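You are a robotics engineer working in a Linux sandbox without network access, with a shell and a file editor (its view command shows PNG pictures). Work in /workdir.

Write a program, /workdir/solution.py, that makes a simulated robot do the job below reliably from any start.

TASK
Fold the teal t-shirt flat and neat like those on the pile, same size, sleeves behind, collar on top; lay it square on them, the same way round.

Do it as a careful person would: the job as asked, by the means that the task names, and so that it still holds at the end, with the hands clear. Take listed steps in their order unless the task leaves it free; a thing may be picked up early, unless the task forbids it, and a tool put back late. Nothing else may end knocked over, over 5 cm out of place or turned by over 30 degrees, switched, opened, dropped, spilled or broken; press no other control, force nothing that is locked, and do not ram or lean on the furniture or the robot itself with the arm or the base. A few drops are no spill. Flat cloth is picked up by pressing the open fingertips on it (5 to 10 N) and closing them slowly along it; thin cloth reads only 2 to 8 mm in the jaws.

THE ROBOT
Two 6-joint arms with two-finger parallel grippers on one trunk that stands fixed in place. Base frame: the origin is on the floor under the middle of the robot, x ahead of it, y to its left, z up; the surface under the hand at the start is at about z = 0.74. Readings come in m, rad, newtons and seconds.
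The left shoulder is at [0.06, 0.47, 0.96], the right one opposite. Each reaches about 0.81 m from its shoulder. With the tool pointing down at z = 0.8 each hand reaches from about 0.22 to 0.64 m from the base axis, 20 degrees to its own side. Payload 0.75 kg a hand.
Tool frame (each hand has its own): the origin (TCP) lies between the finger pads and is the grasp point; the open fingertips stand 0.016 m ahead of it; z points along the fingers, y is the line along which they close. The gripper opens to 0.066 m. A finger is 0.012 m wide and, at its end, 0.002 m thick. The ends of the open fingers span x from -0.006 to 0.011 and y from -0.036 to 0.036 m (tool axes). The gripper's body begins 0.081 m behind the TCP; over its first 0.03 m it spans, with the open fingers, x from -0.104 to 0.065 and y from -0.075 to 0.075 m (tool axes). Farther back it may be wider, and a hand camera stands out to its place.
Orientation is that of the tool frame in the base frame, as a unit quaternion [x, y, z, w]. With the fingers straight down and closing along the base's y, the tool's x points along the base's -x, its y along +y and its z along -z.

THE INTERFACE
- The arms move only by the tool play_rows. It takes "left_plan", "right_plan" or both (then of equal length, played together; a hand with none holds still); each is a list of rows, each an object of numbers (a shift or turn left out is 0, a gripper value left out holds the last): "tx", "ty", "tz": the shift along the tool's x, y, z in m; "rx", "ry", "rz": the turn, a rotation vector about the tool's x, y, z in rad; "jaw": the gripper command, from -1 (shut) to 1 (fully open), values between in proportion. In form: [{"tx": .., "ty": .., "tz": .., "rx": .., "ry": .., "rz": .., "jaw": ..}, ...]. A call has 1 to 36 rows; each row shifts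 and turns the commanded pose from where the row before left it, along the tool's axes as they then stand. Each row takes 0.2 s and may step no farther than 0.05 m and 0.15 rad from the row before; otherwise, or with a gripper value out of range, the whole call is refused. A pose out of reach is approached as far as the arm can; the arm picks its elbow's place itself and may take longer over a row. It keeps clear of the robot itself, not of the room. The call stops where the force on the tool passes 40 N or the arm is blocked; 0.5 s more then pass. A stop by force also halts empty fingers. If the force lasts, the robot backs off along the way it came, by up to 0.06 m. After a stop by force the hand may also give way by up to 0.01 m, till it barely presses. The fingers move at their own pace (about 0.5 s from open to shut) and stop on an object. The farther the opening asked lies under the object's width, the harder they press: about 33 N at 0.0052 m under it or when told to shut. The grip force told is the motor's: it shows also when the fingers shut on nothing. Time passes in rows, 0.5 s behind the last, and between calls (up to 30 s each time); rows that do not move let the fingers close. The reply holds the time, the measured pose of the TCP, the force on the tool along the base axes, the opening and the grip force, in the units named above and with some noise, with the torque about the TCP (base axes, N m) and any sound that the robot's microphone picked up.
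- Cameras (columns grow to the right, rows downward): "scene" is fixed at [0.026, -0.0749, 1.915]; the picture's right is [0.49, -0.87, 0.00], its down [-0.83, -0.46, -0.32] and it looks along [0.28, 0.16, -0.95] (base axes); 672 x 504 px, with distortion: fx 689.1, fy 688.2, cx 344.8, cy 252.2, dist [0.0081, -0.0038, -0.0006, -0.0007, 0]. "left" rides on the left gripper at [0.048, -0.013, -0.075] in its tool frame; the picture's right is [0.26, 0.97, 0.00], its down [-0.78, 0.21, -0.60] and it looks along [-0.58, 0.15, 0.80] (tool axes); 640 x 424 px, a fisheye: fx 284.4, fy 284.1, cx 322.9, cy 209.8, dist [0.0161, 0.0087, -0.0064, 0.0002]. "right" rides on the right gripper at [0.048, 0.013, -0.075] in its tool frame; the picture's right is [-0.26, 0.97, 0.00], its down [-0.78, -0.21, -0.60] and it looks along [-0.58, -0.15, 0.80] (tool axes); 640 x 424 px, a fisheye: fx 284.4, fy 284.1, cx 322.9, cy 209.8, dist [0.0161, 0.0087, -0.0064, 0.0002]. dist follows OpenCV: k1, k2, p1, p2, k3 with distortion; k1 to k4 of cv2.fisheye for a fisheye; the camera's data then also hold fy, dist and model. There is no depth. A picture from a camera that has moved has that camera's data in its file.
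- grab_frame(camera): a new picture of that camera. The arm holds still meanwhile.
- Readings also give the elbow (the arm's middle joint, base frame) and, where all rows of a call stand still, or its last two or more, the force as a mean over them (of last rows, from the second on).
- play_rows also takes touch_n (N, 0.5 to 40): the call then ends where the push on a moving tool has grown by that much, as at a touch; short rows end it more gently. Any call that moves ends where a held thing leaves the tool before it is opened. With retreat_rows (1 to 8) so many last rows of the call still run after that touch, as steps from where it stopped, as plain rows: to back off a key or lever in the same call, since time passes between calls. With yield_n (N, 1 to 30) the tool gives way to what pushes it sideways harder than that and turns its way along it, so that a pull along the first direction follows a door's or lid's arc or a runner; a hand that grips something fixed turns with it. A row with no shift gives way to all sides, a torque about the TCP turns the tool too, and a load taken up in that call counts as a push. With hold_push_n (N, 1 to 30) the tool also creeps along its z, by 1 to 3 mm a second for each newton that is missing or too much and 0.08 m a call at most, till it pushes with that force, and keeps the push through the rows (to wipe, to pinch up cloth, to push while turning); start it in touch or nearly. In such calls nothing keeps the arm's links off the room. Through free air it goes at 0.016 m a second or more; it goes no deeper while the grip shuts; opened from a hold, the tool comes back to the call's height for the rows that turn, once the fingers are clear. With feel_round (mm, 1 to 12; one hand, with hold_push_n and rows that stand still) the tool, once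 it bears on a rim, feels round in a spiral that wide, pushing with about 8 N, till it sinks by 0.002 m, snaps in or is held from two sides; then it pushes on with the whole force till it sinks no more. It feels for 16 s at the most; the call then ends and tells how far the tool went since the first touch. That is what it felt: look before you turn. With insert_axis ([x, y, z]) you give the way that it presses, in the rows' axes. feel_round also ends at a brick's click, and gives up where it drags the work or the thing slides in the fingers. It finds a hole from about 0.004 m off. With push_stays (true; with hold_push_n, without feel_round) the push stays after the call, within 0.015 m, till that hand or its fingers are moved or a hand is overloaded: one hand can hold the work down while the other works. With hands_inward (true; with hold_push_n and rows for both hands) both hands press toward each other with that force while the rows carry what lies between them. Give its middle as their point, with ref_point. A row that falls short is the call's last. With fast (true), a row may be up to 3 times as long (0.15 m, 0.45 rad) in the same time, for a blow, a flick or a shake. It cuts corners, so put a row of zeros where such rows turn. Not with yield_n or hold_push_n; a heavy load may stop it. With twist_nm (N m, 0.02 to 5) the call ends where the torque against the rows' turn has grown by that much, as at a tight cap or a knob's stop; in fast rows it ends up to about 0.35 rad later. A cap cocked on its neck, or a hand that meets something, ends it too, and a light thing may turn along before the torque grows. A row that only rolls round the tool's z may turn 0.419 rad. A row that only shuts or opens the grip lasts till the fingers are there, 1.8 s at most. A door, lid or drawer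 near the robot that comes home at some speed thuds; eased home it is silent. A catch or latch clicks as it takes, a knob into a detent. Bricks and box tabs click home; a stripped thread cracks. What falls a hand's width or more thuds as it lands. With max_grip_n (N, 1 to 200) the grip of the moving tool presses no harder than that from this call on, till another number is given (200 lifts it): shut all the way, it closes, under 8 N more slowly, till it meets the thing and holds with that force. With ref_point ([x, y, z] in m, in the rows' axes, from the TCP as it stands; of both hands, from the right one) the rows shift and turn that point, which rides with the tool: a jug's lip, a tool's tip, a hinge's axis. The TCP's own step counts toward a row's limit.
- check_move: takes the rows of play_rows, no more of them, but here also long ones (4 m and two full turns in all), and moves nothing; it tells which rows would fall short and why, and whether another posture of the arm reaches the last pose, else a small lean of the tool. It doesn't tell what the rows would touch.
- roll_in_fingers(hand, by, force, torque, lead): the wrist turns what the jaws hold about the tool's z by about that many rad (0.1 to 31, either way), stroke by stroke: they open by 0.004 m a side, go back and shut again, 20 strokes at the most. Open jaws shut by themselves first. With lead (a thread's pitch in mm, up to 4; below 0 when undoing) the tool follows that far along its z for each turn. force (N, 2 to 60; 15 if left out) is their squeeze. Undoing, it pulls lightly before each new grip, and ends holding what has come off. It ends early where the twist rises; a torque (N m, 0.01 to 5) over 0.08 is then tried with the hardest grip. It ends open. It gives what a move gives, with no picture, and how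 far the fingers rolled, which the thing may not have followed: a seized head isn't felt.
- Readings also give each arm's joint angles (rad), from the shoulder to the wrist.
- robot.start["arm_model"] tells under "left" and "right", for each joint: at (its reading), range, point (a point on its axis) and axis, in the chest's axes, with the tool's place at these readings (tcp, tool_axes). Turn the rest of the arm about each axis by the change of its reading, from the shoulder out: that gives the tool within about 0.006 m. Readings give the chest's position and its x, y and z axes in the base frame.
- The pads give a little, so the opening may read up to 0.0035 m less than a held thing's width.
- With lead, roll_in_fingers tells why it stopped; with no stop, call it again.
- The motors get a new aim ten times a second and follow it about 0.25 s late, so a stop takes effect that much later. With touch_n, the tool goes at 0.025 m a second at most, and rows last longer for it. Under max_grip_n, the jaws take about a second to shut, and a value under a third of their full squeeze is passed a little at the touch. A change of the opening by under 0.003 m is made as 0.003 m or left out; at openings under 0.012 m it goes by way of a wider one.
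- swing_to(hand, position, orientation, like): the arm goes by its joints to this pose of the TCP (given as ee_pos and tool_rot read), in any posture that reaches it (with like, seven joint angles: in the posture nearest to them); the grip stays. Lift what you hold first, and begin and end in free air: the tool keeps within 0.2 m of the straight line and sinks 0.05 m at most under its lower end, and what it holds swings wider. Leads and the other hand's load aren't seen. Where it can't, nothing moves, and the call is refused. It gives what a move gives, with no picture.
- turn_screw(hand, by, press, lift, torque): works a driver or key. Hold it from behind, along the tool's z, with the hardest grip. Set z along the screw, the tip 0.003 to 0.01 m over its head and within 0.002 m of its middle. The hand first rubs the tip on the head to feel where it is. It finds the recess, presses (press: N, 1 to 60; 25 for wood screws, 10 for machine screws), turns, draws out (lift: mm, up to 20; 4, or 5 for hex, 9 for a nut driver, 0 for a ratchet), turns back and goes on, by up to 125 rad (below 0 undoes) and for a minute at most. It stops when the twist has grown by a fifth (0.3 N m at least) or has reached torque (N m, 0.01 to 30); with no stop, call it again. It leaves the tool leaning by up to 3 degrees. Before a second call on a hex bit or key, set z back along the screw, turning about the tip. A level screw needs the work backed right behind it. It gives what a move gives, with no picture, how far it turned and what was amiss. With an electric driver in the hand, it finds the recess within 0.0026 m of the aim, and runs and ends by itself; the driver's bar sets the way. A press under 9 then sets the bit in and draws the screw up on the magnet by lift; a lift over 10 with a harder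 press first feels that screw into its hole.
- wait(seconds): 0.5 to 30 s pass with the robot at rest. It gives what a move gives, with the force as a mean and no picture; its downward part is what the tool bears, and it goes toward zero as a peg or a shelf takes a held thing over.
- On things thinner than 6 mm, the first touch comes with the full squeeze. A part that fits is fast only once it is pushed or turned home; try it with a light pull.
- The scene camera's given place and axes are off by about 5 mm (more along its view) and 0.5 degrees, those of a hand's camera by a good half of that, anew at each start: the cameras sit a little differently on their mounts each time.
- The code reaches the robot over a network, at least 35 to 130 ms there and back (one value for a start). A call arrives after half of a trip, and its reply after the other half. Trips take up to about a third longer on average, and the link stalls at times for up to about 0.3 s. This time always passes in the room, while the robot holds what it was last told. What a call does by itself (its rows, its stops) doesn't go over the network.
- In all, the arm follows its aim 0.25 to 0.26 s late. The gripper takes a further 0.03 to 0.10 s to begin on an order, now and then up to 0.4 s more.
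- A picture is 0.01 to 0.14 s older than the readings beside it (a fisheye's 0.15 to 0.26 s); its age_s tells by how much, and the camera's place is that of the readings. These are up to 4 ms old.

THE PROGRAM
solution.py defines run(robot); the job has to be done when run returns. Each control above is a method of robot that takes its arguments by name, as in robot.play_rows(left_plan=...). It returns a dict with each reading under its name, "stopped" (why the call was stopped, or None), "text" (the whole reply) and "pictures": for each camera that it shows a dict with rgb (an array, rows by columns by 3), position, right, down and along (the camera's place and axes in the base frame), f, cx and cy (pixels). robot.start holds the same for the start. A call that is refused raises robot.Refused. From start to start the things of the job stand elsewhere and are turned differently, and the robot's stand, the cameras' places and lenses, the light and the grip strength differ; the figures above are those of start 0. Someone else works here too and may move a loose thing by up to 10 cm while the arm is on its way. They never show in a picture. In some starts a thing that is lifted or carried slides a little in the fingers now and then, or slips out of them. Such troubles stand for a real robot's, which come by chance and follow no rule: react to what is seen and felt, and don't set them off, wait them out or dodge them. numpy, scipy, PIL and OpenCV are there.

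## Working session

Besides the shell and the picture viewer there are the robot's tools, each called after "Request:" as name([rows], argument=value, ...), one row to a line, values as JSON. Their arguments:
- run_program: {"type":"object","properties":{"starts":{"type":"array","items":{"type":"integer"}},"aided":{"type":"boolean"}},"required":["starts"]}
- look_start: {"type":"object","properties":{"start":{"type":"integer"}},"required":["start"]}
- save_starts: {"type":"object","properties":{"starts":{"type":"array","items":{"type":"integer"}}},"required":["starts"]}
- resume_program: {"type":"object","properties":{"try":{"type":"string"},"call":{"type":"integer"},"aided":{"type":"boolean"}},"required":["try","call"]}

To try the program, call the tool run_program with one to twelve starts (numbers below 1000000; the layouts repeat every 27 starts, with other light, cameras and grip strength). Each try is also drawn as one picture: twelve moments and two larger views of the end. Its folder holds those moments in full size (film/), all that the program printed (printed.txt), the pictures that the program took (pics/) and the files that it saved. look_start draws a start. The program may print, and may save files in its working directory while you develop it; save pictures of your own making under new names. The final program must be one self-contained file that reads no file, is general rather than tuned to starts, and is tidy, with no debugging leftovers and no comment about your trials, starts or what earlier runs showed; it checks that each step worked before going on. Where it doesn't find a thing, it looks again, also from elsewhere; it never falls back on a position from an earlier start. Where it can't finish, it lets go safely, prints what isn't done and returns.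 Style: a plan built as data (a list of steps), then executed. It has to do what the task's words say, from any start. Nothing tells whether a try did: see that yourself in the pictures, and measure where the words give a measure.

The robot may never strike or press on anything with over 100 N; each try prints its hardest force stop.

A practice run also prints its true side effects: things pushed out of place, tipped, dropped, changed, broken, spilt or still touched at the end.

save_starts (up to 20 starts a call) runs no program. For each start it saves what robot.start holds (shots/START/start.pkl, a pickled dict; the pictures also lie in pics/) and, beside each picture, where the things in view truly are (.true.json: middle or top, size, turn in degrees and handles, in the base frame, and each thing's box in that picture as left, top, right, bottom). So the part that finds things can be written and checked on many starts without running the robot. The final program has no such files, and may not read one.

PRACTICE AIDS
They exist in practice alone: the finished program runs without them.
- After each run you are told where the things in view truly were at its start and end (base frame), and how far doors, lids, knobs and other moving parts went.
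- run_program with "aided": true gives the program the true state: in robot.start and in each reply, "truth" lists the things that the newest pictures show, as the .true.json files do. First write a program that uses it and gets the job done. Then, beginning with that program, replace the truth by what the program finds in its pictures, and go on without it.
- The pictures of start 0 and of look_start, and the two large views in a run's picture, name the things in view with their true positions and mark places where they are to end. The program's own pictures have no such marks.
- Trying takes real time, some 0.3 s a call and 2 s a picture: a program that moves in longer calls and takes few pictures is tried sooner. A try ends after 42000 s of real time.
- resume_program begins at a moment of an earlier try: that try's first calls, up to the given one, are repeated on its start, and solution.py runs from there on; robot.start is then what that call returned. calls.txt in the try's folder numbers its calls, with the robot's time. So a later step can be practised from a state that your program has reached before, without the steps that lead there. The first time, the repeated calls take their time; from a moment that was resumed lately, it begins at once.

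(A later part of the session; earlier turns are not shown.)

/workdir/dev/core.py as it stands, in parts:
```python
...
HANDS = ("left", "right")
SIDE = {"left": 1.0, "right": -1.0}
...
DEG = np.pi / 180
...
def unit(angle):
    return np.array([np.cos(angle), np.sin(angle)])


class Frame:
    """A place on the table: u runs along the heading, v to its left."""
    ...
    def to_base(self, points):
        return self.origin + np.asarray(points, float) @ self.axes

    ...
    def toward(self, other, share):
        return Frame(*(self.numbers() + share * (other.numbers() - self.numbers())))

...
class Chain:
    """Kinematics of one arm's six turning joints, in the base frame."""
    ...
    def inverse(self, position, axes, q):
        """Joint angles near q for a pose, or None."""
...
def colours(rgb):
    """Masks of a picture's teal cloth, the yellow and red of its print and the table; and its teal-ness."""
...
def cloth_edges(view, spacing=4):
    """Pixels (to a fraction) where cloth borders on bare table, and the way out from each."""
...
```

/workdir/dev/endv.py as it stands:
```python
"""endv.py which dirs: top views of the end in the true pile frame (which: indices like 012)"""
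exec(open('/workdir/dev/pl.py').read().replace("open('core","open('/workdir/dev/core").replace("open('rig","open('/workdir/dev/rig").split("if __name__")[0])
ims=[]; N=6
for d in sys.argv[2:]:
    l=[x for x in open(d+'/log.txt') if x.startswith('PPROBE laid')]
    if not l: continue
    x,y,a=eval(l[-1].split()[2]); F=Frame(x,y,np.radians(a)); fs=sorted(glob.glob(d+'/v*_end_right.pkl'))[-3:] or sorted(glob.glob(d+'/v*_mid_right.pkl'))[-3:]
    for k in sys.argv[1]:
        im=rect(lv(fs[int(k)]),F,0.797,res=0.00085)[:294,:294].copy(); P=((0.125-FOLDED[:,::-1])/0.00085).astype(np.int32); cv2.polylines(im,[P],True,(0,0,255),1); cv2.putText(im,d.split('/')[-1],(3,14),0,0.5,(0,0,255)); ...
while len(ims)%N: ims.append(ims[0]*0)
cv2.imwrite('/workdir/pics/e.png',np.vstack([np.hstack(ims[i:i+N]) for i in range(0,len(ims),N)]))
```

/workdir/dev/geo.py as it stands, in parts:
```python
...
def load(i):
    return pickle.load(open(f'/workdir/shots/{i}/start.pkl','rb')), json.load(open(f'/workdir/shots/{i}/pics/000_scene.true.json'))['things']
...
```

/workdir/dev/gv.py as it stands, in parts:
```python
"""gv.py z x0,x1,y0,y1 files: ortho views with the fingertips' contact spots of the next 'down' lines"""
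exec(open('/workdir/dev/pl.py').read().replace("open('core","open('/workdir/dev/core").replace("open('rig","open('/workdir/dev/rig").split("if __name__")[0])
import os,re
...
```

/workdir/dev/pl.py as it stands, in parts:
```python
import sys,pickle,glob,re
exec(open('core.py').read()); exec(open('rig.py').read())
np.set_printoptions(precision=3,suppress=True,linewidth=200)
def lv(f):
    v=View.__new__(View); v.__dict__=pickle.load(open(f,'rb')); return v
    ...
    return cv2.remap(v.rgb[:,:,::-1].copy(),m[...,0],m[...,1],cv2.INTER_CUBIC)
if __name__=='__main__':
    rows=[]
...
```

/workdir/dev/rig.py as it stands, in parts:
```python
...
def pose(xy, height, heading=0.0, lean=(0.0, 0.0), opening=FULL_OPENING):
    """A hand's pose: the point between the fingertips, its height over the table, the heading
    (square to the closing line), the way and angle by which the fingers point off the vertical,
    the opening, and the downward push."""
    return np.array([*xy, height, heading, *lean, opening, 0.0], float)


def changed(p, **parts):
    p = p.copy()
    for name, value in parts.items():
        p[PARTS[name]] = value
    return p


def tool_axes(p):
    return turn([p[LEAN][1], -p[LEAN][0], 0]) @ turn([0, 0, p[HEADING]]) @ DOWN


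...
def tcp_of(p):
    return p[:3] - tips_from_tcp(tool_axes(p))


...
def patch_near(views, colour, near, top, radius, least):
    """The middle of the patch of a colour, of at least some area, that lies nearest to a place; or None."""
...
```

View /workdir/pics/e.png

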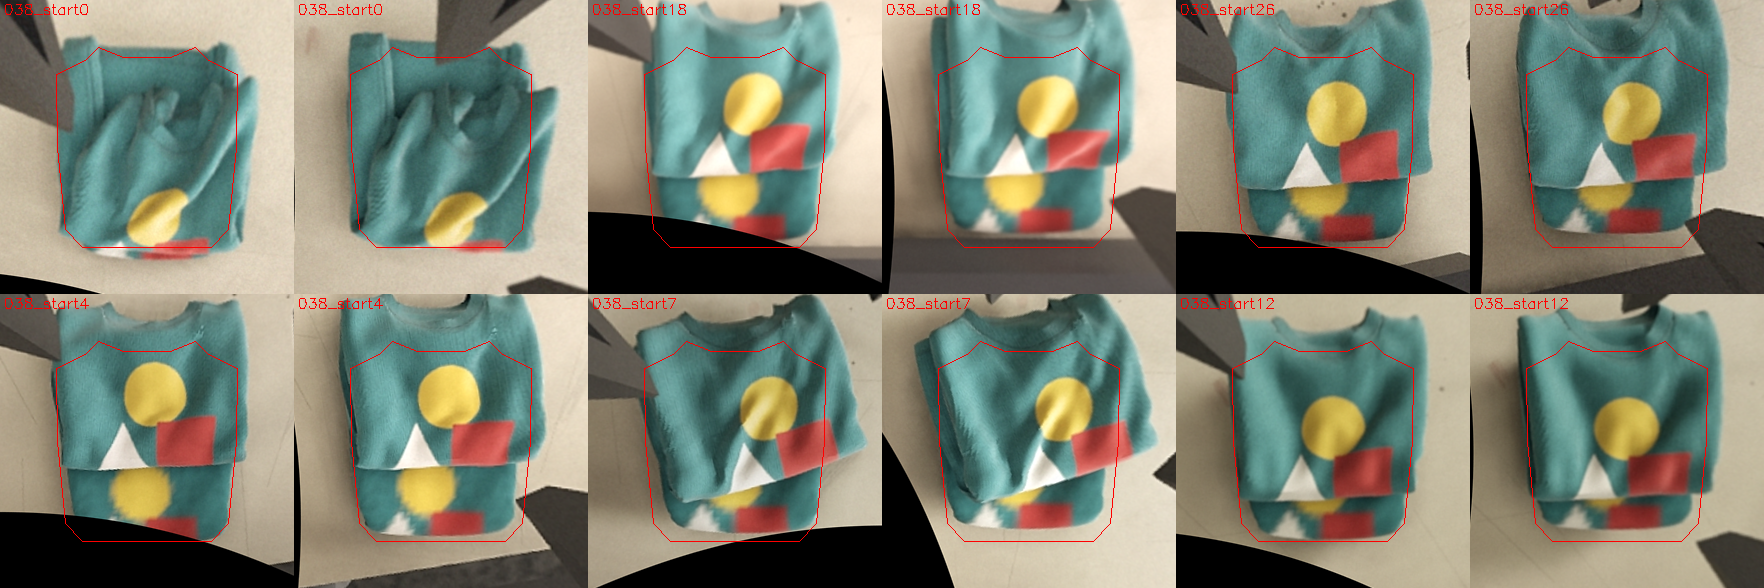

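```bash
cd /workdir/runs && python3 ../dev/endv.py 0 029_start{0,1,3,7,9,12,14,18,21,22,26}; ls 029_start18 | tr '\n' ' '; for s in 1 3; do echo "#### $s"; grep -E "^(=====|VARI|PPROBE|TROUB|found|folded|laid|follow|goal|disc|close|lift|lay|drag|down|aim|arc)" 038_start$s/log.txt | sed -E 's/ t=[0-9]+\/[0-9]+//' | cut -c1-170 | awk '/=====/{printf "%s ",$2; next}{print}' | sed -n '/^flap1/,$p' | grep -v "^down" ; done
```

```text
calls.txt film film.png log.txt pics printed.txt snap_back.pkl snap_fetch.pkl snap_flap1.pkl snap_flap2.pkl snap_half.pkl snap_onpile.pkl snap_round.pkl snap_slide.pkl snap_survey.pkl solution.py v001_survey_scene.pkl v002_survey_left.pkl v003_survey_left.pkl v004_survey_right.pkl v005_survey_right.pkl v006_survey_left.pkl v007_survey_left.pkl v008_survey_left.pkl v009_survey_left.pkl v010_survey_left.pkl v011_survey_left.pkl v012_survey_right.pkl v013_survey_right.pkl v014_survey_right.pkl v015_survey_right.pkl v016_survey_right.pkl v017_survey_right.pkl v018_survey_scene.pkl v019_survey_left.pkl v020_survey_right.pkl v021_pile_right.pkl v022_pile_right.pkl v023_survey_scene.pkl v024_over_left.pkl v025_over_right.pkl v026_look_left.pkl v027_look_right.pkl v028_look_scene.pkl v029_slide_scene.pkl v030_over_left.pkl v031_over_right.pkl v032_drag_scene.pkl v033_drag_left.pkl v034_drag_right.pkl v035_look_left.pkl v036_look_right.pkl v037_look_scene.pkl v038_flap1_scene.pkl v039_over_left.pkl v040_over_right.pkl v041_drag_scene.pkl v042_drag_left.pkl v043_drag_right.pkl v044_look_left.pkl v045_look_right.pkl v046_look_scene.pkl v047_flap2_scene.pkl v048_over_left.pkl v049_over_right.pkl v050_lift_scene.pkl v051_lift_left.pkl v052_lift_right.pkl v053_look_left.pkl v054_look_right.pkl v055_look_scene.pkl v056_half_scene.pkl v057_over_left.pkl v058_look_left.pkl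 v059_look_right.pkl v060_look_scene.pkl v061_round_scene.pkl v062_pile_right.pkl v063_pile_right.pkl v064_pile_right.pkl v065_pile_right.pkl v066_fetch_scene.pkl v067_over_left.pkl v068_over_right.pkl v069_hang_left.pkl v070_hang_right.pkl v071_hang_scene.pkl v072_mid_right.pkl v073_mid_right.pkl v074_mid_right.pkl v075_onpile_scene.pkl v076_end_right.pkl v077_end_right.pkl v078_end_right.pkl v079_back_scene.pkl #### 1
flap1 aim left [ 4.6 -0.7]
aim right [-0.4  2.4]
close    l xy=[ 0.316 -0.124] h=3.3 a=[-46.  18. -14.] d=[-5.  -4.6  3.1] F=[1.9, -10.3, 4.4] w=2.1 g=3
close    r xy=[ 0.565 -0.198] h=4.7 a=[2. 0. 3.] d=[ 2.9 -3.6  3.5] F=[-8.0, -5.2, 14.2] w=3.5 g=4
drag     l xy=[ 0.322 -0.151] h=12.0 a=[-45.  21. -20.] d=[ 1.2  2.5 -2. ] F=[-1.5, 6.1, 1.6] w=1.4 g=32
drag     r xy=[ 0.566 -0.231] h=13.4 a=[ 2. -0.  3.] d=[ 0.4  0.6 -0.6] F=[10.8, 4.2, -2.3] w=2.1 g=33
follow (0.302,-0.037,0.8) (0.305,-0.035,0.0) 146 204
arc      l xy=[ 0.318 -0.14 ] h=43.0 a=[-24.  19. -24.] d=[ -0.7 -30.8 -10.1] F=[1.9, -3.3, -0.5] w=0.0 g=26
arc      r xy=[ 0.564 -0.185] h=81.3 a=[2. 0. 2.] d=[ -0.  -88.2 -15. ] F=[0.4, 0.1, 0.2] w=2.1 g=32
arc      l xy=[ 0.32  -0.156] h=17.0 a=[-45.  21. -21.] d=[-0.6 -2.   3. ] F=[-2.9, 10.2, 0.7] w=0.0 g=26
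arc      r xy=[ 0.568 -0.23 ] h=19.8 a=[ 2. -0.  3.] d=[2.  2.  5.8] F=[2.2, 1.1, 1.1] w=2.1 g=34
TROUBLE the cloth slipped from a hand
arc      l xy=[ 0.321 -0.155] h=18.3 a=[-45.  21. -21.] d=[-0.3 -1.4  0.3] F=[3.6, -11.1, -2.9] w=0.0 g=26
arc      r xy=[ 0.565 -0.231] h=16.7 a=[ 2. -1.  3.] d=[-0.8  0.5 -1.3] F=[9.4, 5.4, -3.3] w=2.1 g=33
arc      l xy=[ 0.32  -0.155] h=17.7 a=[-45.  21. -21.] d=[-1.3 -1.  -0.3] F=[2.8, -9.5, -2.4] w=30.1 g=0
arc      r xy=[ 0.563 -0.232] h=17.3 a=[ 2. -1.  3.] d=[-2.1 -0.1 -0.7] F=[7.6, 3.5, -2.2] w=30.1 g=0
flap1 folded (0.437,-0.395,-31.0)
found (0.301,-0.037,0.6) [300. 300. 300. 300. -10.] 595 623 stray 0
aim left [ 3.3 -1.3]
aim right [-0.1  3.1]
close    l xy=[ 0.313 -0.162] h=2.7 a=[-45.  29. -25.] d=[-6.6 -4.5  2.3] F=[1.3, -9.9, 4.2] w=0.0 g=25
close    r xy=[ 0.567 -0.233] h=4.5 a=[ 2. -0.  3.] d=[ 3.6 -2.9  3.3] F=[-8.3, -5.3, 13.6] w=2.2 g=33
TROUBLE a hand did not get the cloth
close    l xy=[ 0.315 -0.16 ] h=2.4 a=[-45.  28. -24.] d=[-5.3 -1.9 -2. ] F=[1.5, -6.6, -3.5] w=0.0 g=26
close    r xy=[ 0.568 -0.231] h=5.6 a=[2. 0. 3.] d=[ 4.7 -1.2  0.3] F=[8.7, 3.8, -2.0] w=2.2 g=32
close    l xy=[ 0.316 -0.158] h=1.8 a=[-45.  28. -24.] d=[-4.3 -0.3 -2.5] F=[1.8, -10.2, -4.1] w=30.1 g=0
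close    r xy=[ 0.567 -0.23 ] h=6.7 a=[2. 0. 3.] d=[ 3.7 -0.2  1.4] F=[7.5, 3.6, -2.4] w=30.2 g=0
#### 3
flap1 aim left [1.3 4.7]
aim right [-0.7  1. ]
close    l xy=[ 0.313 -0.123] h=-0.4 a=[-45.  17. -14.] d=[-4.  -7.6  2.9] F=[2.0, -9.9, 4.2] w=1.5 g=33
close    r xy=[ 0.563 -0.205] h=2.1 a=[ 1. -0.  3.] d=[ 1.9 -6.   0.8] F=[-8.0, -5.4, 10.8] w=2.0 g=33
drag     l xy=[ 0.319 -0.147] h=16.4 a=[-45.  19. -18.] d=[-1.9  6.8  2.4] F=[-0.4, 3.5, 1.0] w=0.0 g=26
drag     r xy=[ 0.564 -0.221] h=11.4 a=[ 2. -0.  3.] d=[-1.6 10.6 -2.6] F=[2.0, 0.1, 0.5] w=2.0 g=33
drag     l xy=[ 0.318 -0.116] h=-0.4 a=[-45.  17. -13.] d=[ 1.2 -0.5  3. ] F=[-0.9, 1.8, 12.5] w=0.0 g=26
drag     r xy=[ 0.56  -0.198] h=2.5 a=[ 2. -0.  3.] d=[-0.6  0.9  1.3] F=[-0.1, -0.2, 10.2] w=2.0 g=33
TROUBLE the cloth slipped from a hand
drag     l xy=[ 0.316 -0.114] h=-0.1 a=[-45.  17. -12.] d=[-0.5  1.8 -0.8] F=[0.9, -1.6, 0.1] w=0.0 g=26
drag     r xy=[ 0.56  -0.199] h=3.1 a=[ 2. -1.  3.] d=[-1.2  0.2 -2.2] F=[8.6, 4.7, -1.6] w=2.0 g=33
drag     l xy=[ 0.319 -0.113] h=1.5 a=[-45.  17. -12.] d=[2.4 2.8 0.9] F=[1.3, -2.1, -1.1] w=30.0 g=0
drag     r xy=[ 0.56  -0.199] h=3.1 a=[ 2. -0.  3.] d=[-1.   0.3 -2.1] F=[7.3, 3.7, 0.6] w=30.0 g=0
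flap1 folded (0.395,-0.370,-1.1)
found (0.294,-0.023,-0.2) [300. 300. 300. 300. -10.] 556 623 stray 0
aim left [0.1 3.2]
aim right [1. 6.]
close    l xy=[ 0.303 -0.143] h=-1.6 a=[-46.  22. -18.] d=[-5.3 -3.2  1.7] F=[1.5, -10.6, 4.7] w=1.5 g=33
close    r xy=[ 0.562 -0.219] h=1.5 a=[2. 1. 3.] d=[ 6.7 -2.6  1.1] F=[-8.2, -4.8, 13.5] w=0.0 g=24
TROUBLE a hand did not get the cloth
close    l xy=[ 0.304 -0.141] h=-0.2 a=[-45.  22. -18.] d=[-4.3 -1.4 -0.9] F=[1.5, -4.2, -0.8] w=1.5 g=33
close    r xy=[ 0.56  -0.217] h=2.6 a=[2. 0. 3.] d=[ 4.7 -1.  -1.8] F=[6.0, 3.5, -2.3] w=0.0 g=24
close    l xy=[ 0.306 -0.14 ] h=0.6 a=[-45.  22. -18.] d=[-2.6 -1.1 -0.1] F=[1.8, -6.4, -2.7] w=30.5 g=0
close    r xy=[ 0.561 -0.217] h=3.7 a=[2. 1. 3.] d=[ 5.5 -0.7 -0.7] F=[2.9, 1.4, 0.9] w=30.0 g=0
```

View /workdir/pics/e.png

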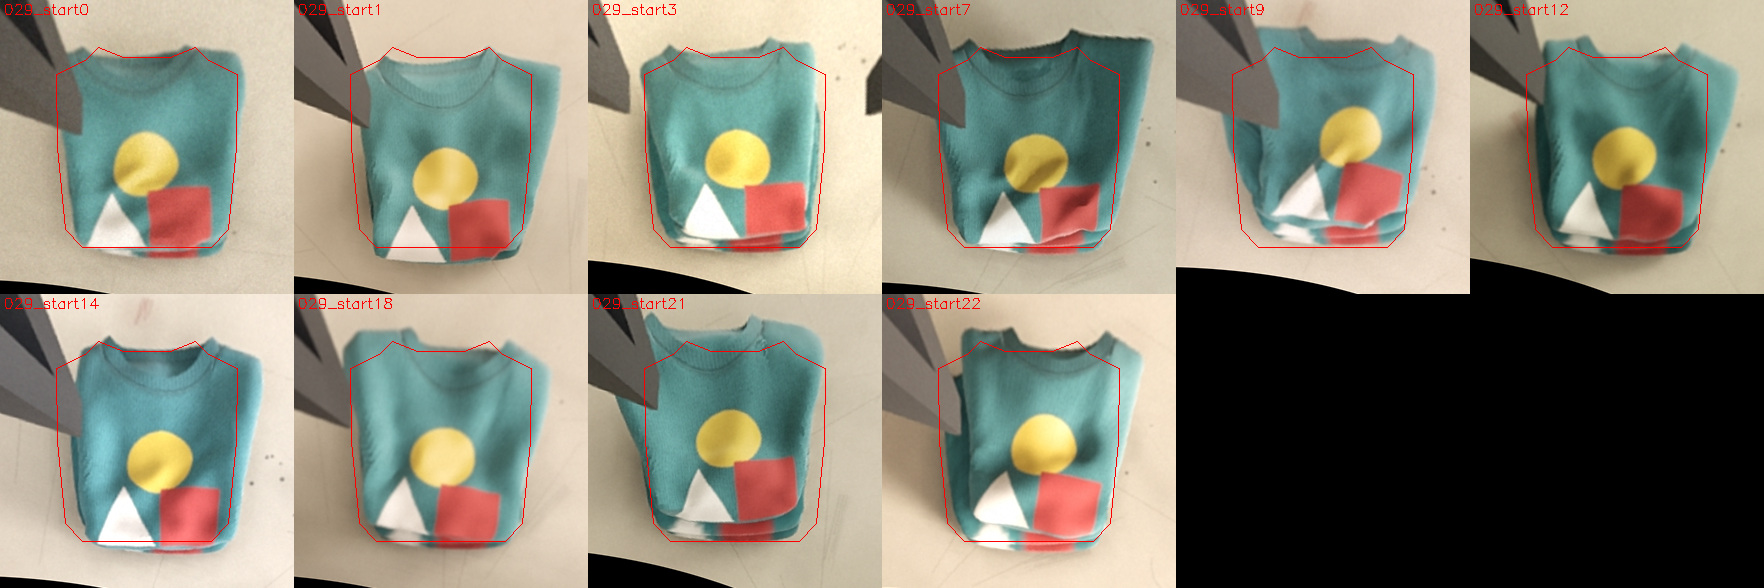

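```bash
cd /workdir/runs && for d in 029_start* 038_start*; do awk -v d=$d '/=====/{f=($2~/flap/); if(f) s=s" |"} f&&/^(close|drag)/{for(i=1;i<=NF;i++) if($i~/^w=/) s=s" "substr($1,1,1)$3 substr($i,3)} END{print d,s}' $d/log.txt | cut -c1-150; done; grep -h "^close" 029_start{0,1,18}/log.txt | sed -E 's/ t=[0-9]+\/[0-9]+//' | cut -c1-150 | head -20;  echo; for s in 18 26; do grep -A1 "^lay" 038_start$s/log.txt | grep "|" | cut -c1-300; done; echo; sed -n '/===== fetch/,$p' 038_start22/log.txt | sed -E 's/ t=[0-9]+\/[0-9]+//' | grep -v " l xy" | cut -c1-200 | head -60
```

```text
029_start0  | cl2.8 cr2.8 dl2.8 dr2.8 | cl2.8 cr2.4 dl2.8 dr2.4
029_start1  | cl1.6 cr2.9 dl1.4 dr2.7 | cl3.0 cr3.4 dl2.9 dr3.4
029_start12  | cl2.3 cr4.0 dl2.3 dr2.5 | cl2.3 cr3.2 dl2.3 dr3.2
029_start14  | cl2.6 cr3.0 dl2.6 dr2.8 | cl2.8 cr2.8 dl2.8 dr2.8
029_start18  | cl1.9 cr3.0 dl1.9 dr3.0 | cl1.9 cr2.2 dl1.9 dr2.2
029_start21  | cl1.6 cr2.2 dl1.6 dr2.2 | cl2.6 cr2.8 dl2.4 dr2.8
029_start22  | cl2.7 cr3.4 dl2.7 dr3.1 | cl3.4 cr3.1 dl3.1 dr3.1
029_start26  | cl2.1 cr2.7 dl2.1 dr2.7 | cl3.2 cr3.2 dl2.1 dr3.2
029_start3  | cl2.0 cr2.7 dl2.0 dr2.7 | cl2.0 cr0.0 cl2.0 cr0.0 cl30.0 cr30.0 | cl2.2 cr1.5 dl2.2 dr1.5
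029_start4  | cl2.9 cr2.7 dl2.8 dr2.7 | cl2.6 cr2.3 dl2.6 dr2.3
029_start7  | cl1.7 cr3.1 dl1.7 dr2.7 | cl3.4 cr3.1 dl3.1 dr3.1
029_start9  | cl2.8 cr3.0 dl2.8 dr2.8 | cl2.8 cr2.4 dl2.8 dr2.2
038_start0  | cl1.6 cr2.4 dl1.6 dr2.4 | cl2.6 cr2.0 dl2.4 dr2.0
038_start1  | cl2.1 cr3.5 dl1.4 dr2.1 | cl0.0 cr2.2 cl0.0 cr2.2 cl30.1 cr30.2
038_start12  | cl2.1 cr2.9 dl2.1 dr2.9 | cl3.0 cr3.2 dl2.9 dr3.2
038_start14  | cl1.6 cr2.6 dl1.6 dr2.6 | cl2.4 cr2.4 dl2.4 dr2.4
038_start18  | cl1.9 cr2.6 dl1.9 dr2.6 | cl2.6 cr2.2 dl2.6 dr2.2
038_start21  | cl1.8 cr2.0 dl1.8 dr2.0 | cl2.6 cr2.8 dl2.6 dr2.8
038_start22  | cl1.8 cr2.9 dl1.8 dr2.9 | cl3.1 cr3.2 dl2.9 dr3.2
038_start26  | cl2.1 cr2.9 dl1.9 dr2.7 | cl2.7 cr3.2 dl2.5 dr3.2
038_start3  | cl1.5 cr2.0 dl0.0 dr2.0 dl0.0 dr2.0 dl0.0 dr2.0 dl30.0 dr30.0 | cl1.5 cr0.0 cl1.5 cr0.0 cl30.5 cr30.0
038_start4  | cl1.8 cr2.3 dl1.8 dr2.3 | cl2.2 cr3.5 dl2.2 dr3.5
038_start7  | cl2.0 cr3.4 dl2.0 dr2.7 | cl3.4 cr3.1 dl3.1 dr3.1
038_start9  | cl1.6 cr2.4 dl1.6 dr2.4 | cl2.4 cr2.6 dl2.4 dr2.6
close    l xy=[ 0.312 -0.033] h=4.2 a=[-46.   3.   2.] d=[-1.2 -3.6  3.1] F=[3.6, -10.4, 6.7] w=2.8 g=7
close    r xy=[ 0.556 -0.113] h=0.8 a=[1. 6. 3.] d=[ 1.7 -2.2  1.3] F=[-9.0, -7.6, 9.3] w=2.8 g=6
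close    l xy=[0.575 0.154] h=2.6 a=[-5.  4. -3.] d=[1.7 5.3 1.4] F=[-9.5, 7.2, 10.6] w=2.8 g=7
close    r xy=[0.319 0.089] h=1.2 a=[42. 12.  7.] d=[-2.7  3.   1.8] F=[3.7, 10.2, 3.1] w=2.4 g=33
close    l xy=[0.31  0.061] h=3.4 a=[ 88.   8. -18.] d=[-1.3 -4.5  2.9] F=[-5.8, 4.9, 16.6] w=4.0 g=11
close    r xy=[ 0.307 -0.006] h=1.6 a=[-91.   9.  18.] d=[-2.2  3.3  2.9] F=[-4.6, -6.0, 12.2] w=4.0 g=6
close    l xy=[0.452 0.128] h=6.8 a=[ 75.  -9. -14.] d=[ 7.2 -1.9  4.7] F=[8.3, -4.1, 7.2] w=7.0 g=11
close    r xy=[0.436 0.042] h=4.2 a=[-106.    0.   22.] d=[ 6.9 -2.4  3. ] F=[8.5, 7.2, 4.3] w=3.6 g=8
close    l xy=[ 0.31  -0.096] h=1.9 a=[-46.  12.  -8.] d=[-4.2 -4.   0.8] F=[2.6, -9.5, 4.0] w=1.6 g=33
close    r xy=[ 0.555 -0.173] h=4.3 a=[1. 0. 3.] d=[ 3.  -2.5  3.1] F=[-8.5, -6.3, 12.9] w=2.9 g=7
close    l xy=[0.56  0.162] h=2.4 a=[-2. -0. -3.] d=[2.5 0.9 1.2] F=[-7.8, 6.6, 11.9] w=3.0 g=5
close    r xy=[0.309 0.088] h=4.5 a=[45. 11.  7.] d=[-4.1  4.   3.4] F=[2.1, 11.7, 4.2] w=3.4 g=5
close    l xy=[0.303 0.055] h=1.8 a=[ 91.   9. -18.] d=[-2.9 -4.4  1.9] F=[-4.5, 5.7, 15.7] w=3.5 g=4
close    r xy=[ 0.306 -0.009] h=3.2 a=[-88.   7.  18.] d=[-2.6  2.9  2.2] F=[-3.7, -3.9, 14.6] w=4.2 g=13
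close    l xy=[0.442 0.128] h=6.4 a=[ 74. -10. -15.] d=[ 4.2 -2.5  4.2] F=[7.8, -4.2, 6.4] w=7.4 g=13
close    r xy=[0.433 0.043] h=5.5 a=[-107.   -0.   20.] d=[ 9.6 -2.9  3.4] F=[9.1, 8.7, 6.1] w=3.8 g=10
close    l xy=[ 0.31  -0.119] h=1.4 a=[-46.  17. -13.] d=[-1.5 -2.8  2.7] F=[1.9, -5.5, 3.6] w=1.9 g=33
close    r xy=[ 0.555 -0.198] h=1.1 a=[ 1. -1.  3.] d=[-0.  -0.6  0.6] F=[-7.5, -4.5, 9.8] w=3.0 g=6
close    l xy=[0.555 0.158] h=3.5 a=[-2. -0. -3.] d=[2.6 3.1 2.3] F=[-9.0, 6.6, 12.1] w=1.9 g=32
close    r xy=[0.304 0.08 ] h=2.3 a=[45.  8.  4.] d=[-4.1  3.1  1.5] F=[3.6, 9.9, 3.2] w=2.2 g=33

     | right hand out of reach, approached as far as the arm can: row 14 (row 14: the arm can't take that pose from this posture; short by 0.007 m and 0.017 rad)
     | right hand out of reach, approached as far as the arm can: row 14 (row 14: the arm can't take that pose from this posture; short by 0.007 m and 0.035 rad)
     | right hand out of reach, approached as far as the arm can: row 2 (row 2: the arm can't take that pose from this posture; short by 0.007 m and 0.017 rad)

===== fetch 0 {}
pile     r xy=[ 0.351 -0.406] h=219.1 a=[-0.  0.  1.] d=[-2.2  2.7 -0.9] F=[-4.1, -0.7, -2.6] w=66.1 g=0
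pile     r xy=[ 0.384 -0.455] h=217.5 a=[70. -0.  1.] d=[-3.2  2.4 -2.5] F=[-4.1, -0.4, -1.7] w=66.1 g=0
folded (0.405,-0.409,41.2)
goal (0.369,0.020,-5.4)
over     r xy=[ 0.404 -0.405] h=124.9 a=[51. -0.  1.] d=[-0.3  3.7 -0.1] F=[0.4, 0.0, 2.8] w=66.1 g=0
disc [-0.033  0.009]
over     r xy=[ 0.404 -0.408] h=72.2 a=[51. -0.  0.] d=[-0.6  0.9  1.2] F=[0.3, 0.4, 1.7] w=66.1 g=0
down     r xy=[ 0.406 -0.409] h=44.6 a=[51. -0. -0.] d=[ 0.9  0.2 -0.4] F=[1.6, -0.3, 2.1] w=66.1 g=0
down     r xy=[ 0.404 -0.41 ] h=34.1 a=[51. -0. -0.] d=[-0.3 -0.7 -2.9] F=[1.1, 0.4, 12.4] w=66.1 g=0
down     r xy=[ 0.404 -0.409] h=31.6 a=[51. -0. -0.] d=[-1.1 -0.2 -2.5] F=[1.1, 0.4, 6.3] w=66.1 g=0
shove    r xy=[ 0.381 -0.041] h=33.1 a=[ 3.  1. -1.] d=[12.8 -7.5 -1.1] F=[-3.2, -8.4, 12.6] w=65.2 g=0
shove    r xy=[0.383 0.01 ] h=33.5 a=[ 3.  1. -1.] d=[14.2 -9.2 -0.6] F=[-4.8, -10.7, 12.8] w=65.0 g=0
shove    r xy=[0.377 0.016] h=34.1 a=[ 4.  1. -0.] d=[ 8.4 -3.3 -0. ] F=[-1.1, -2.7, 6.5] w=65.9 g=0
up       r xy=[0.371 0.017] h=145.4 a=[ 4.  1. -1.] d=[ 2.  -2.7  1.3] F=[-2.6, -3.8, -1.2] w=66.1 g=0
pile     r xy=[0.315 0.02 ] h=213.2 a=[0. 2. 2.] d=[-1.1  0.8 -6.8] F=[6.0, 11.4, 0.8] w=66.1 g=0
pile     r xy=[ 0.353 -0.032] h=213.7 a=[70.  0. -1.] d=[ 2.1 -2.3 -6.3] F=[2.7, 3.5, -0.8] w=66.1 g=0
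folded (0.398,0.020,29.1)
PPROBE pile (0.402,0.022,29.0) 2 (239,-115,-32) (175,-194,-25) (162,-157,-35) (185,-132,-35) (218,-164,-33) (153,-111,-28) top -6
over     r xy=[0.394 0.013] h=120.6 a=[39.  4.  2.] d=[ 1.1 -2.6 -4.2] F=[-6.3, -8.6, -0.7] w=66.1 g=0
disc [-0.033  0.01 ]
over     r xy=[0.398 0.018] h=71.4 a=[39.  3.  3.] d=[ 1.9 -0.7  0.5] F=[0.6, 1.5, 1.3] w=66.1 g=0
down     r xy=[0.398 0.018] h=46.1 a=[39.  3.  3.] d=[ 0.7 -2.   1.2] F=[0.9, 2.7, 1.7] w=66.1 g=0
down     r xy=[0.398 0.018] h=33.7 a=[39.  3.  3.] d=[-0.5 -2.  -3.3] F=[-5.1, -6.9, 9.4] w=65.9 g=0
down     r xy=[0.397 0.018] h=31.7 a=[39.  3.  3.] d=[-1.2 -1.7 -2. ] F=[-3.4, -4.8, 11.6] w=65.9 g=0
shove    r xy=[0.373 0.017] h=35.0 a=[ 4.  1. -0.] d=[ 4.5 -2.2  1.3] F=[0.1, -3.2, 4.0] w=65.9 g=0
shove    r xy=[0.371 0.019] h=37.0 a=[4. 0. 0.] d=[ 2.7 -0.1  3.4] F=[-3.9, -7.5, 0.4] w=65.9 g=0
up       r xy=[0.368 0.02 ] h=145.6 a=[5. 0. 0.] d=[-0.2  0.6  1.9] F=[-3.2, -3.8, -2.2] w=66.1 g=0
pile     r xy=[0.314 0.022] h=216.8 a=[0. 1. 2.] d=[-2.2  1.9 -3.2] F=[6.5, 10.4, 0.8] w=66.1 g=0
pile     r xy=[ 0.35  -0.031] h=218.7 a=[70.  0. -0.] d=[-0.9 -0.9 -1.3] F=[3.2, 3.7, -1.1] w=66.1 g=0
folded (0.388,0.031,23.8)
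PPROBE pile (0.391,0.032,22.0) 2 (257,-98,-32) (204,-185,-25) (186,-149,-35) (206,-122,-35) (243,-150,-33) (172,-105,-28) top -6
over     r xy=[0.379 0.026] h=124.3 a=[34.  5.  3.] d=[-1.   0.  -0.2] F=[-7.3, -8.6, -1.3] w=66.1 g=0
disc [-0.035  0.01 ]
over     r xy=[0.384 0.027] h=68.1 a=[34.  5.  3.] d=[-0.8 -1.6 -2.7] F=[-2.0, -3.1, 0.0] w=66.1 g=0
down     r xy=[0.385 0.029] h=43.9 a=[34.  5.  3.] d=[-1.5 -1.3 -1. ] F=[-6.3, -8.2, 0.6] w=66.1 g=0
down     r xy=[0.388 0.033] h=35.7 a=[34.  5.  4.] d=[ 0.7  2.3 -1.3] F=[-6.4, -8.5, 6.8] w=66.1 g=0
down     r xy=[0.388 0.033] h=34.3 a=[34.  5.  4.] d=[ 0.7  2.3 -1.4] F=[1.8, 2.6, 6.3] w=65.9 g=0
shove    r xy=[0.371 0.02 ] h=34.8 a=[4. 0. 0.] d=[ 2.1 -0.  -1. ] F=[4.9, 4.5, 5.2] w=66.1 g=0
shove    r xy=[0.37 0.02] h=37.7 a=[5. 0. 0.] d=[1.  0.4 1.9] F=[-2.1, -4.5, 1.0] w=65.9 g=0
up       r xy=[0.369 0.018] h=144.2 a=[ 5. -0.  0.] d=[ 0.6 -1.5 -1.5] F=[-1.0, -0.7, -3.4] w=66.1 g=0
pile     r xy=[0.314 0.019] h=221.0 a=[0. 2. 3.] d=[-1.6 -0.6  1. ] F=[6.7, 10.4, 1.4] w=66.1 g=0
pile     r xy=[ 0.351 -0.03 ] h=220.5 a=[70.  0.  0.] d=[ 0.1 -0.3  0.5] F=[6.8, 9.6, 2.4] w=66.1 g=0
folded (0.381,0.025,15.3)
PPROBE pile (0.385,0.026,14.0) 2 (276,-57,-32) (235,-150,-25) (212,-117,-35) (228,-87,-35) (269,-110,-33) (192,-75,-28) top -6
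TROUBLE the pile does not slide into place
pile     r xy=[ 0.32  -0.439] h=194.9 a=[31. -0.  1.] d=[-0.   1.5 -5.1] F=[5.3, -0.4, 1.0] w=66.1 g=0
===== fetch 1 {}
pile     r xy=[0.331 0.024] h=218.7 a=[-1.  3.  5.] d=[ 2.9 -1.4 -1.3] F=[-5.6, -8.6, -2.8] w=66.1 g=0
pile     r xy=[ 0.368 -0.026] h=218.2 a=[69.  0. -1.] d=[ 5.3 -1.3 -1.8] F=[8.5, 10.6, 2.3] w=66.1 g=0
folded (0.381,0.025,16.1)
look     r xy=[ 0.319 -0.44 ] h=201.6 a=[29.  0.  0.] d=[-0.6  0.4  1.6] F=[5.8, 0.3, 1.4] w=66.1 g=0
look     r xy=[ 0.577 -0.135] h=222.0 a=[79. 16. 10.] d=[ 2.1 -4.1  2. ] F=[-9.6, -5.0, -3.3] w=66.1 g=0
look     r xy=[ 0.32  -0.439] h=201.9 a=[29.  0.  0.] d=[0.1 1.3 1.9] F=[4.4, -0.6, 0.2] w=66.1 g=0
found (0.331,0.026,-5.6) [ 84.  79.  65.  89. 178.] 188 286 stray 0
pile     r xy=[0.333 0.025] h=217.6 a=[-1.  3.  5.] d=[ 5.1  0.  -2.4] F=[-6.5, -9.7, -2.7] w=66.1 g=0
pile     r xy=[ 0.368 -0.026] h=219.2 a=[69.  0. -1.] d=[ 5.2 -1.2 -0.8] F=[3.7, 4.4, -0.6] w=66.1 g=0
folded (0.381,0.025,16.1)
goal (0.369,0.020,-5.6)
over     r xy=[0.383 0.02 ] h=124.7 a=[25.  3.  1.] d=[ 6.  -2.4 -0.2] F=[-6.8, -10.1, -1.0] w=66.1 g=0
```

```bash
cd /workdir/runs && cat ../dev/pl.py | head -40; cat > /tmp/k.py <<'E'
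exec(open('/workdir/dev/pl.py').read().replace("open('core","open('/workdir/dev/core").replace("open('rig","open('/workdir/dev/rig").split("if __name__")[0])
np.set_printoptions(precision=0,suppress=True,linewidth=200)
for st,hd in ((18,5.0),(4,2.5)):
  S=pickle.load(open(f'038_start{st}/snap_flap2.pkl','rb'))
  for hand in HANDS:
    c=Chain.__new__(Chain); c.__dict__=S['chain'][hand]; print(st,hand,'range',np.degrees(c.range).tolist().__repr__()[:0],np.degrees(c.range).ravel(),'err',np.degrees(S['errors'][hand][:6]))
    q=c.at.copy(); splay,tilt,top,low,back=22*DEG,30*DEG,0.155,0.042,42
    above=Frame(0.562,0.015,hd*DEG); goal=Frame(0.35,0.004,hd*DEG)
    for a in np.linspace(0,90,9)*DEG:
        pl=above.toward(goal,np.sin(a)); share=0.3+0.7*np.sin(a); h=pl.heading+SIDE[hand]*(splay*(1-2*share)-np.pi/2)
        p=pose(pl.to_base((0,SIDE[hand]*0.055)),low+(top-low)*np.cos(a),h,unit(h)*tilt+pl.axes[0]*back*DEG*share**2,0)
        if a==0:
            for k in np.linspace(0,1,10): q=c.inverse(tcp_of(changed(p,heading=h*k,xy=(0.4+0.15*k,SIDE[hand]*(0.3-0.24*k)))),tool_axes(changed(p,heading=h*k)),q)
        q=c.inverse(tcp_of(p),tool_axes(p),q); print('  ',round(a/DEG),np.degrees(q-S['errors'][hand][:6]))
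E
python3 /tmp/k.py
```

```text
import sys,pickle,glob,re
exec(open('core.py').read()); exec(open('rig.py').read())
np.set_printoptions(precision=3,suppress=True,linewidth=200)
def lv(f):
    v=View.__new__(View); v.__dict__=pickle.load(open(f,'rb')); return v
def pile_truth(d):
    l=[x for x in open(d+'/log.txt') if x.startswith('PILE')][0]; T=eval(l[5:]); t=max(T,key=lambda t:t['centre'][2])
    return Frame(*t['centre'][:2],np.radians(t['yaw']+90))
def rect(v,F,z,half=0.125,res=0.001):
    U,V=np.meshgrid(np.arange(half,-half,-res),np.arange(half,-half,-res),indexing='ij')
    P=F.to_base(np.stack([U,V],-1)); m=v.pixels(np.concatenate([P,U[...,None]*0+z],-1)).astype(np.float32)
    return cv2.remap(v.rgb[:,:,::-1].copy(),m[...,0],m[...,1],cv2.INTER_CUBIC)
if __name__=='__main__':
    rows=[]
    for pair in ((2,3),(7,9),(18,22),(23,26)):
        r=[]
        for s in pair:
            d=f'../runs/015_start{s}'; F=pile_truth(d)
            for f in sorted(glob.glob(d+'/v*_pile_right.pkl')):
                im=rect(lv(f),F,0.772); cv2.rectangle(im,(125-82,125-89),(125+82,125+89),(0,0,255),1); cv2.putText(im,str(s),(3,14),0,0.5,(0,0,255)); r.append(im)
        rows.append(np.hstack(r))
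    cv2.imwrite('../pics/m.png',np.vstack(rows))
18 left range  [-175.  175. -104.   70.    2.  178. -175.  175. -105.  126. -175.  175.] err [ 0.  0. -1.  1.  0.  4.]
   0 [ 33.  43.  57.  21.  57. -55.]
   11 [ 36.  35.  72.  21.  48. -61.]
   22 [ 40.  29.  85.  19.  38. -65.]
   34 [ 44.  24.  96.  15.  28. -64.]
   45 [ 49.  21. 105.   2.  19. -55.]
   56 [ 54.  21. 111. -26.  13. -28.]
   68 [ 58.  22. 115. -66.  12.  11.]
   79 [ 61.  25. 117. -91.  15.  36.]
   90 [  62.   29.  117. -104.   17.   50.]
18 right range  [-175.  175. -104.   70.    2.  178. -175.  175. -105.  126. -175.  175.] err [ 1.  0. -0. -2. -1. -2.]
   0 [ 33.  56.  32.  25.  71. -54.]
   11 [ 35.  43.  58.  26.  58. -64.]
   22 [ 38.  35.  74.  27.  47. -71.]
   34 [ 42.  29.  88.  26.  35. -75.]
   45 [ 46.  25.  99.  23.  24. -76.]
   56 [ 50.  23. 107.  13.  14. -69.]
   68 [ 54.  24. 112. -25.   6. -33.]
   79 [  56.   26.  115. -103.    7.   45.]
   90 [  57.   29.  116. -128.   10.   70.]
4 left range  [-175.  175. -104.   70.    2.  178. -175.  175. -105.  126. -175.  175.] err [-0.  0. -0.  1.  1.  2.]
   0 [ 33.  45.  54.  21.  58. -57.]
   11 [ 35.  36.  70.  22.  49. -63.]
   22 [ 39.  30.  83.  21.  39. -68.]
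   34 [ 43.  25.  94.  17.  29. -68.]
   45 [ 48.  22. 103.   8.  19. -62.]
   56 [ 53.  21. 110. -17.  11. -39.]
   68 [ 57.  23. 114. -64.   9.   7.]
   79 [ 60.  25. 116. -95.  12.  39.]
   90 [  61.   29.  117. -111.   14.   54.]
4 right range  [-175.  175. -104.   70.    2.  178. -175.  175. -105.  126. -175.  175.] err [ 1. -0.  1. -2.  1. -2.]
   0 [ 33.  54.  36.  24.  66. -52.]
   11 [ 36.  42.  59.  25.  54. -61.]
   22 [ 39.  34.  75.  25.  43. -67.]
   34 [ 43.  28.  88.  23.  32. -71.]
   45 [ 47.  25.  99.  18.  21. -69.]
   56 [ 51.  23. 106.   4.  12. -57.]
   68 [ 55.  24. 111. -42.   6. -13.]
   79 [ 58.  27. 114. -96.   7.  41.]
   90 [  59.   30.  115. -118.   10.   63.]
```

```bash
cd /workdir/runs && grep -E "^(=====|VARI|PPROBE|TROUB|found|folded|laid|goal|disc|pile +t=[0-9/]+ r)" 038_start9/log.txt | cut -c1-140; ls 038_start9/*pile* | tr '\n' ' '; f=$(ls 038_start9/*pile_right*); python3 ../dev/vm.py 4 w=400 $(echo $f | tr ' ' '\n' | sed -n '1,8p')
```

```text
VARIANT a
===== survey 0 {}
pile     t=82/77 r xy=[ 0.557 -0.237] h=218.2 a=[0. 2. 2.] d=[ 0.   2.6 -1.8] F=[-8.5, -3.6, -2.6] w=66.0 g=0
pile     t=86/81 r xy=[ 0.592 -0.289] h=216.6 a=[70.  5.  3.] d=[ 0.5  1.  -3.4] F=[5.1, 1.5, 1.5] w=66.0 g=0
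folded (0.598,-0.265,29.7)
pile     t=90/85 r xy=[ 0.32  -0.435] h=197.9 a=[30. -0.  1.] d=[-0.4  4.6 -2.1] F=[2.9, 0.7, -0.4] w=66.0 g=0
===== room 0 {}
disc [-0.037  0.008]
pile     t=108/107 r xy=[ 0.543 -0.396] h=219.1 a=[-1.  0.  0.] d=[-1.8  1.4 -0.9] F=[8.1, 0.0, -0.8] w=66.0 g=0
pile     t=112/111 r xy=[ 0.576 -0.446] h=218.2 a=[70.  0.  0.] d=[-3.7  1.2 -1.8] F=[-8.7, 0.1, -1.0] w=66.0 g=0
folded (0.599,-0.397,30.0)
PPROBE pile (0.584,-0.399,28.0) 2 (-50,478,-38) (61,723,-35) (338,678,-37) (164,298,-37) (317,458,-38) (171,524,-38) top -31
pile     t=115/115 r xy=[ 0.316 -0.436] h=198.6 a=[30.  0.  0.] d=[-4.1  4.5 -1.4] F=[3.4, 0.0, 0.1] w=66.0 g=0
===== slide 0 {}
found (0.303,0.012,-2.2) [300. 300. 300. 300. -10.] 528 604 stray 0
===== flap1 0 {'first': True}
found (0.300,-0.034,0.8) [300. 300.  82.  78. -10.] 447 486 stray 0
===== flap2 0 {'first': False}
found (0.292,0.033,1.8) [ 72.  71.  90.  80. -10.] 383 433 stray 0
===== half 0 {'inward': 0.027}
found (0.246,-0.003,3.9) [ 72.  70.  91.  80. -10.] 357 415 stray 0
found (0.659,0.034,-174.5) [ 82.  88.  67.  79. 180.] 271 348 stray 0
===== round 0 {}
found (0.344,0.027,-5.1) [ 80.  94.  60.  80. 180.] 254 326 stray 3
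===== fetch 0 {}
pile     t=331/1422 r xy=[ 0.544 -0.394] h=214.4 a=[ 1. -1. -0.] d=[-2.   3.2 -5.6] F=[-6.5, -2.0, -1.0] w=65.8 g=0
pile     t=336/1426 r xy=[ 0.58  -0.443] h=214.2 a=[71. -1. -0.] d=[-0.4  3.7 -5.8] F=[-8.2, -0.7, -1.2] w=65.8 g=0
pile     t=340/1429 r xy=[ 0.547 -0.494] h=214.2 a=[ 1. -1.  0.] d=[ 0.8  2.6 -5.8] F=[8.1, -1.3, 0.0] w=65.8 g=0
pile     t=344/1432 r xy=[ 0.58  -0.443] h=215.3 a=[-69.  -1.   0.] d=[-0.8  3.8 -4.7] F=[-5.0, -0.2, -1.2] w=65.8 g=0
pile     t=348/1436 r xy=[ 0.544 -0.292] h=215.7 a=[ 1. -1. -0.] d=[-1.7  4.4 -4.3] F=[-8.9, -3.1, -1.9] w=65.8 g=0
pile     t=351/1439 r xy=[ 0.558 -0.327] h=215.7 a=[41. -1. -0.] d=[-0.8  3.9 -4.3] F=[-8.4, -1.7, -2.1] w=65.8 g=0
TROUBLE the pile was not found
pile     t=354/1442 r xy=[ 0.321 -0.44 ] h=196.6 a=[31. -0.  0.] d=[ 1.1 -0.3 -3.4] F=[5.0, 0.1, 1.8] w=65.8 g=0
===== fetch 1 {}
pile     t=356/1444 r xy=[ 0.544 -0.397] h=219.4 a=[-1. -0.  0.] d=[-1.8 -0.2 -0.6] F=[-6.5, -1.3, -1.5] w=65.8 g=0
pile     t=361/1447 r xy=[ 0.579 -0.449] h=219.6 a=[69. -0.  0.] d=[-1.5 -2.2 -0.4] F=[-6.2, -0.2, -1.8] w=65.8 g=0
pile     t=365/1451 r xy=[ 0.545 -0.496] h=220.1 a=[-0. -0.  0.] d=[-0.8  0.8  0.1] F=[8.5, -0.8, 0.8] w=65.8 g=0
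pile     t=369/1455 r xy=[ 0.579 -0.448] h=219.9 a=[-70.  -0.   0.] d=[-2.  -1.  -0.1] F=[-8.4, 0.0, -1.8] w=65.8 g=0
pile     t=373/1459 r xy=[ 0.547 -0.299] h=218.9 a=[-1. -0. -0.] d=[ 0.4 -2.1 -1.1] F=[-7.7, -2.5, -1.9] w=65.8 g=0
pile     t=376/1462 r xy=[ 0.558 -0.331] h=220.0 a=[39. -0.  0.] d=[-0.1 -0.8 -0. ] F=[-1.7, -0.8, -0.2] w=65.8 g=0
TROUBLE the pile was not found
pile     t=380/1465 r xy=[ 0.32  -0.439] h=201.2 a=[30. -0. -0.] d=[-0.4  1.3  1.2] F=[2.9, 0.1, 1.9] w=65.8 g=0
038_start9/v021_pile_right.pkl 038_start9/v022_pile_right.pkl 038_start9/v024_pile_right.pkl 038_start9/v025_pile_right.pkl 038_start9/v063_pile_right.pkl 038_start9/v064_pile_right.pkl 038_start9/v065_pile_right.pkl 038_start9/v066_pile_right.pkl 038_start9/v067_pile_right.pkl 038_start9/v068_pile_right.pkl 038_start9/v069_pile_right.pkl 038_start9/v070_pile_right.pkl 038_start9/v071_pile_right.pkl 038_start9/v072_pile_right.pkl 038_start9/v073_pile_right.pkl 038_start9/v074_pile_right.pkl 
```

View /workdir/pics/m.png

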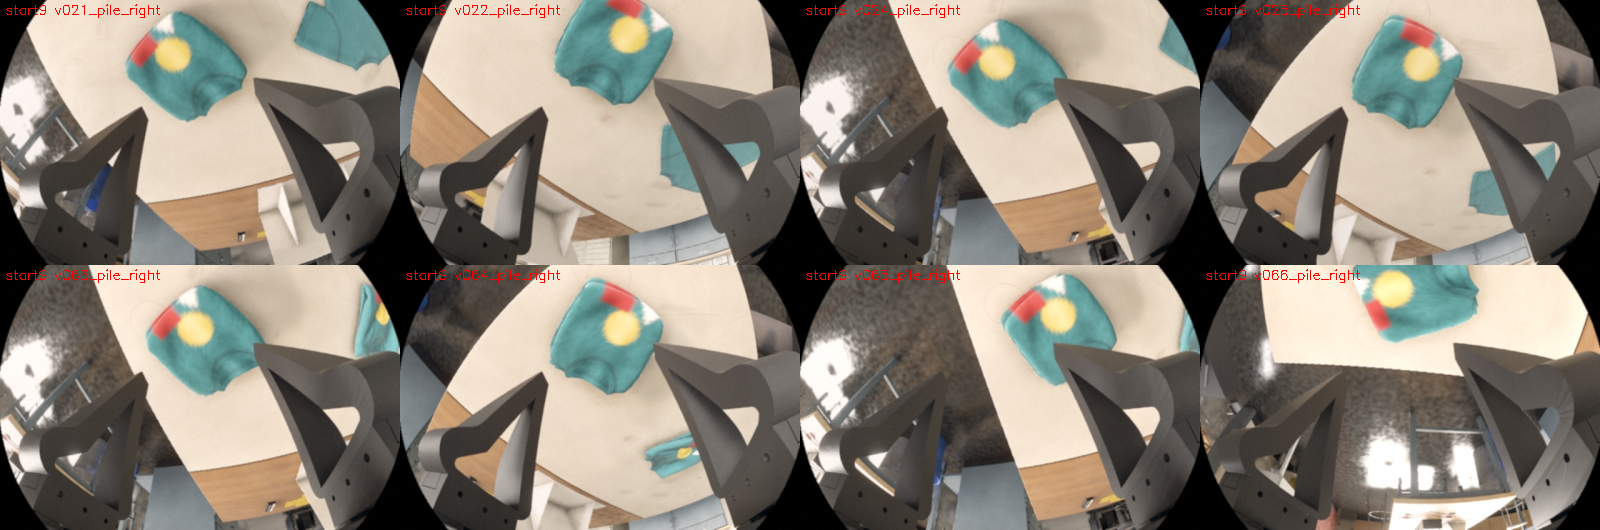

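```bash
cd /workdir/runs && cat > /tmp/k.py <<'E'
exec(open('/workdir/dev/pl.py').read().replace("open('core","open('/workdir/dev/core").replace("open('rig","open('/workdir/dev/rig").split("if __name__")[0])
ims=[]
for fs in (('024','025'),('063','064')):
    V=[lv(f'038_start9/v{k}_pile_right.pkl') for k in fs]; near=np.array([0.599,-0.397]); top=0.78
    y=patch_near(V,'yellow',near,top,0.17,6e-4); r=patch_near(V,'red',y,top,0.085,2e-4); print(y,r)
    for v in V:
        c=colours(v.rgb); im=v.rgb[:,:,::-1].copy(); im[c['yellow']]=(0,255,255); im[c['red']]=(0,0,255); im[c['table']]=(255,255,255)
        for p in cloth_edges(v)[0]: cv2.circle(im,tuple(int(x) for x in p),1,(255,0,255),-1)
        ims.append(im[:260,130:500]); print(v.rgb[30,330],v.rgb[200,330],np.median(v.rgb[c['teal']],0),len(cloth_edges(v)[0]))
cv2.imwrite('/workdir/pics/m.png',np.hstack(ims))
E
python3 /tmp/k.py
```

```text
[ 0.571 -0.423] [ 0.542 -0.45 ]
[167 157 141] [121 166 162] [ 95. 148. 146.] 161
[208 145 138] [ 73 114 113] [ 95. 147. 145.] 196Traceback (most recent call last):
  File "/tmp/k.py", line 5, in <module>
    y=patch_near(V,'yellow',near,top,0.17,6e-4); r=patch_near(V,'red',y,top,0.085,2e-4); print(y,r)
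                                                   ~~~~~~~~~~^^^^^^^^^^^^^^^^^^^^^^^^^^
  File "<string>", line 286, in patch_near
TypeError: Value after * must be an iterable, not NoneType
```

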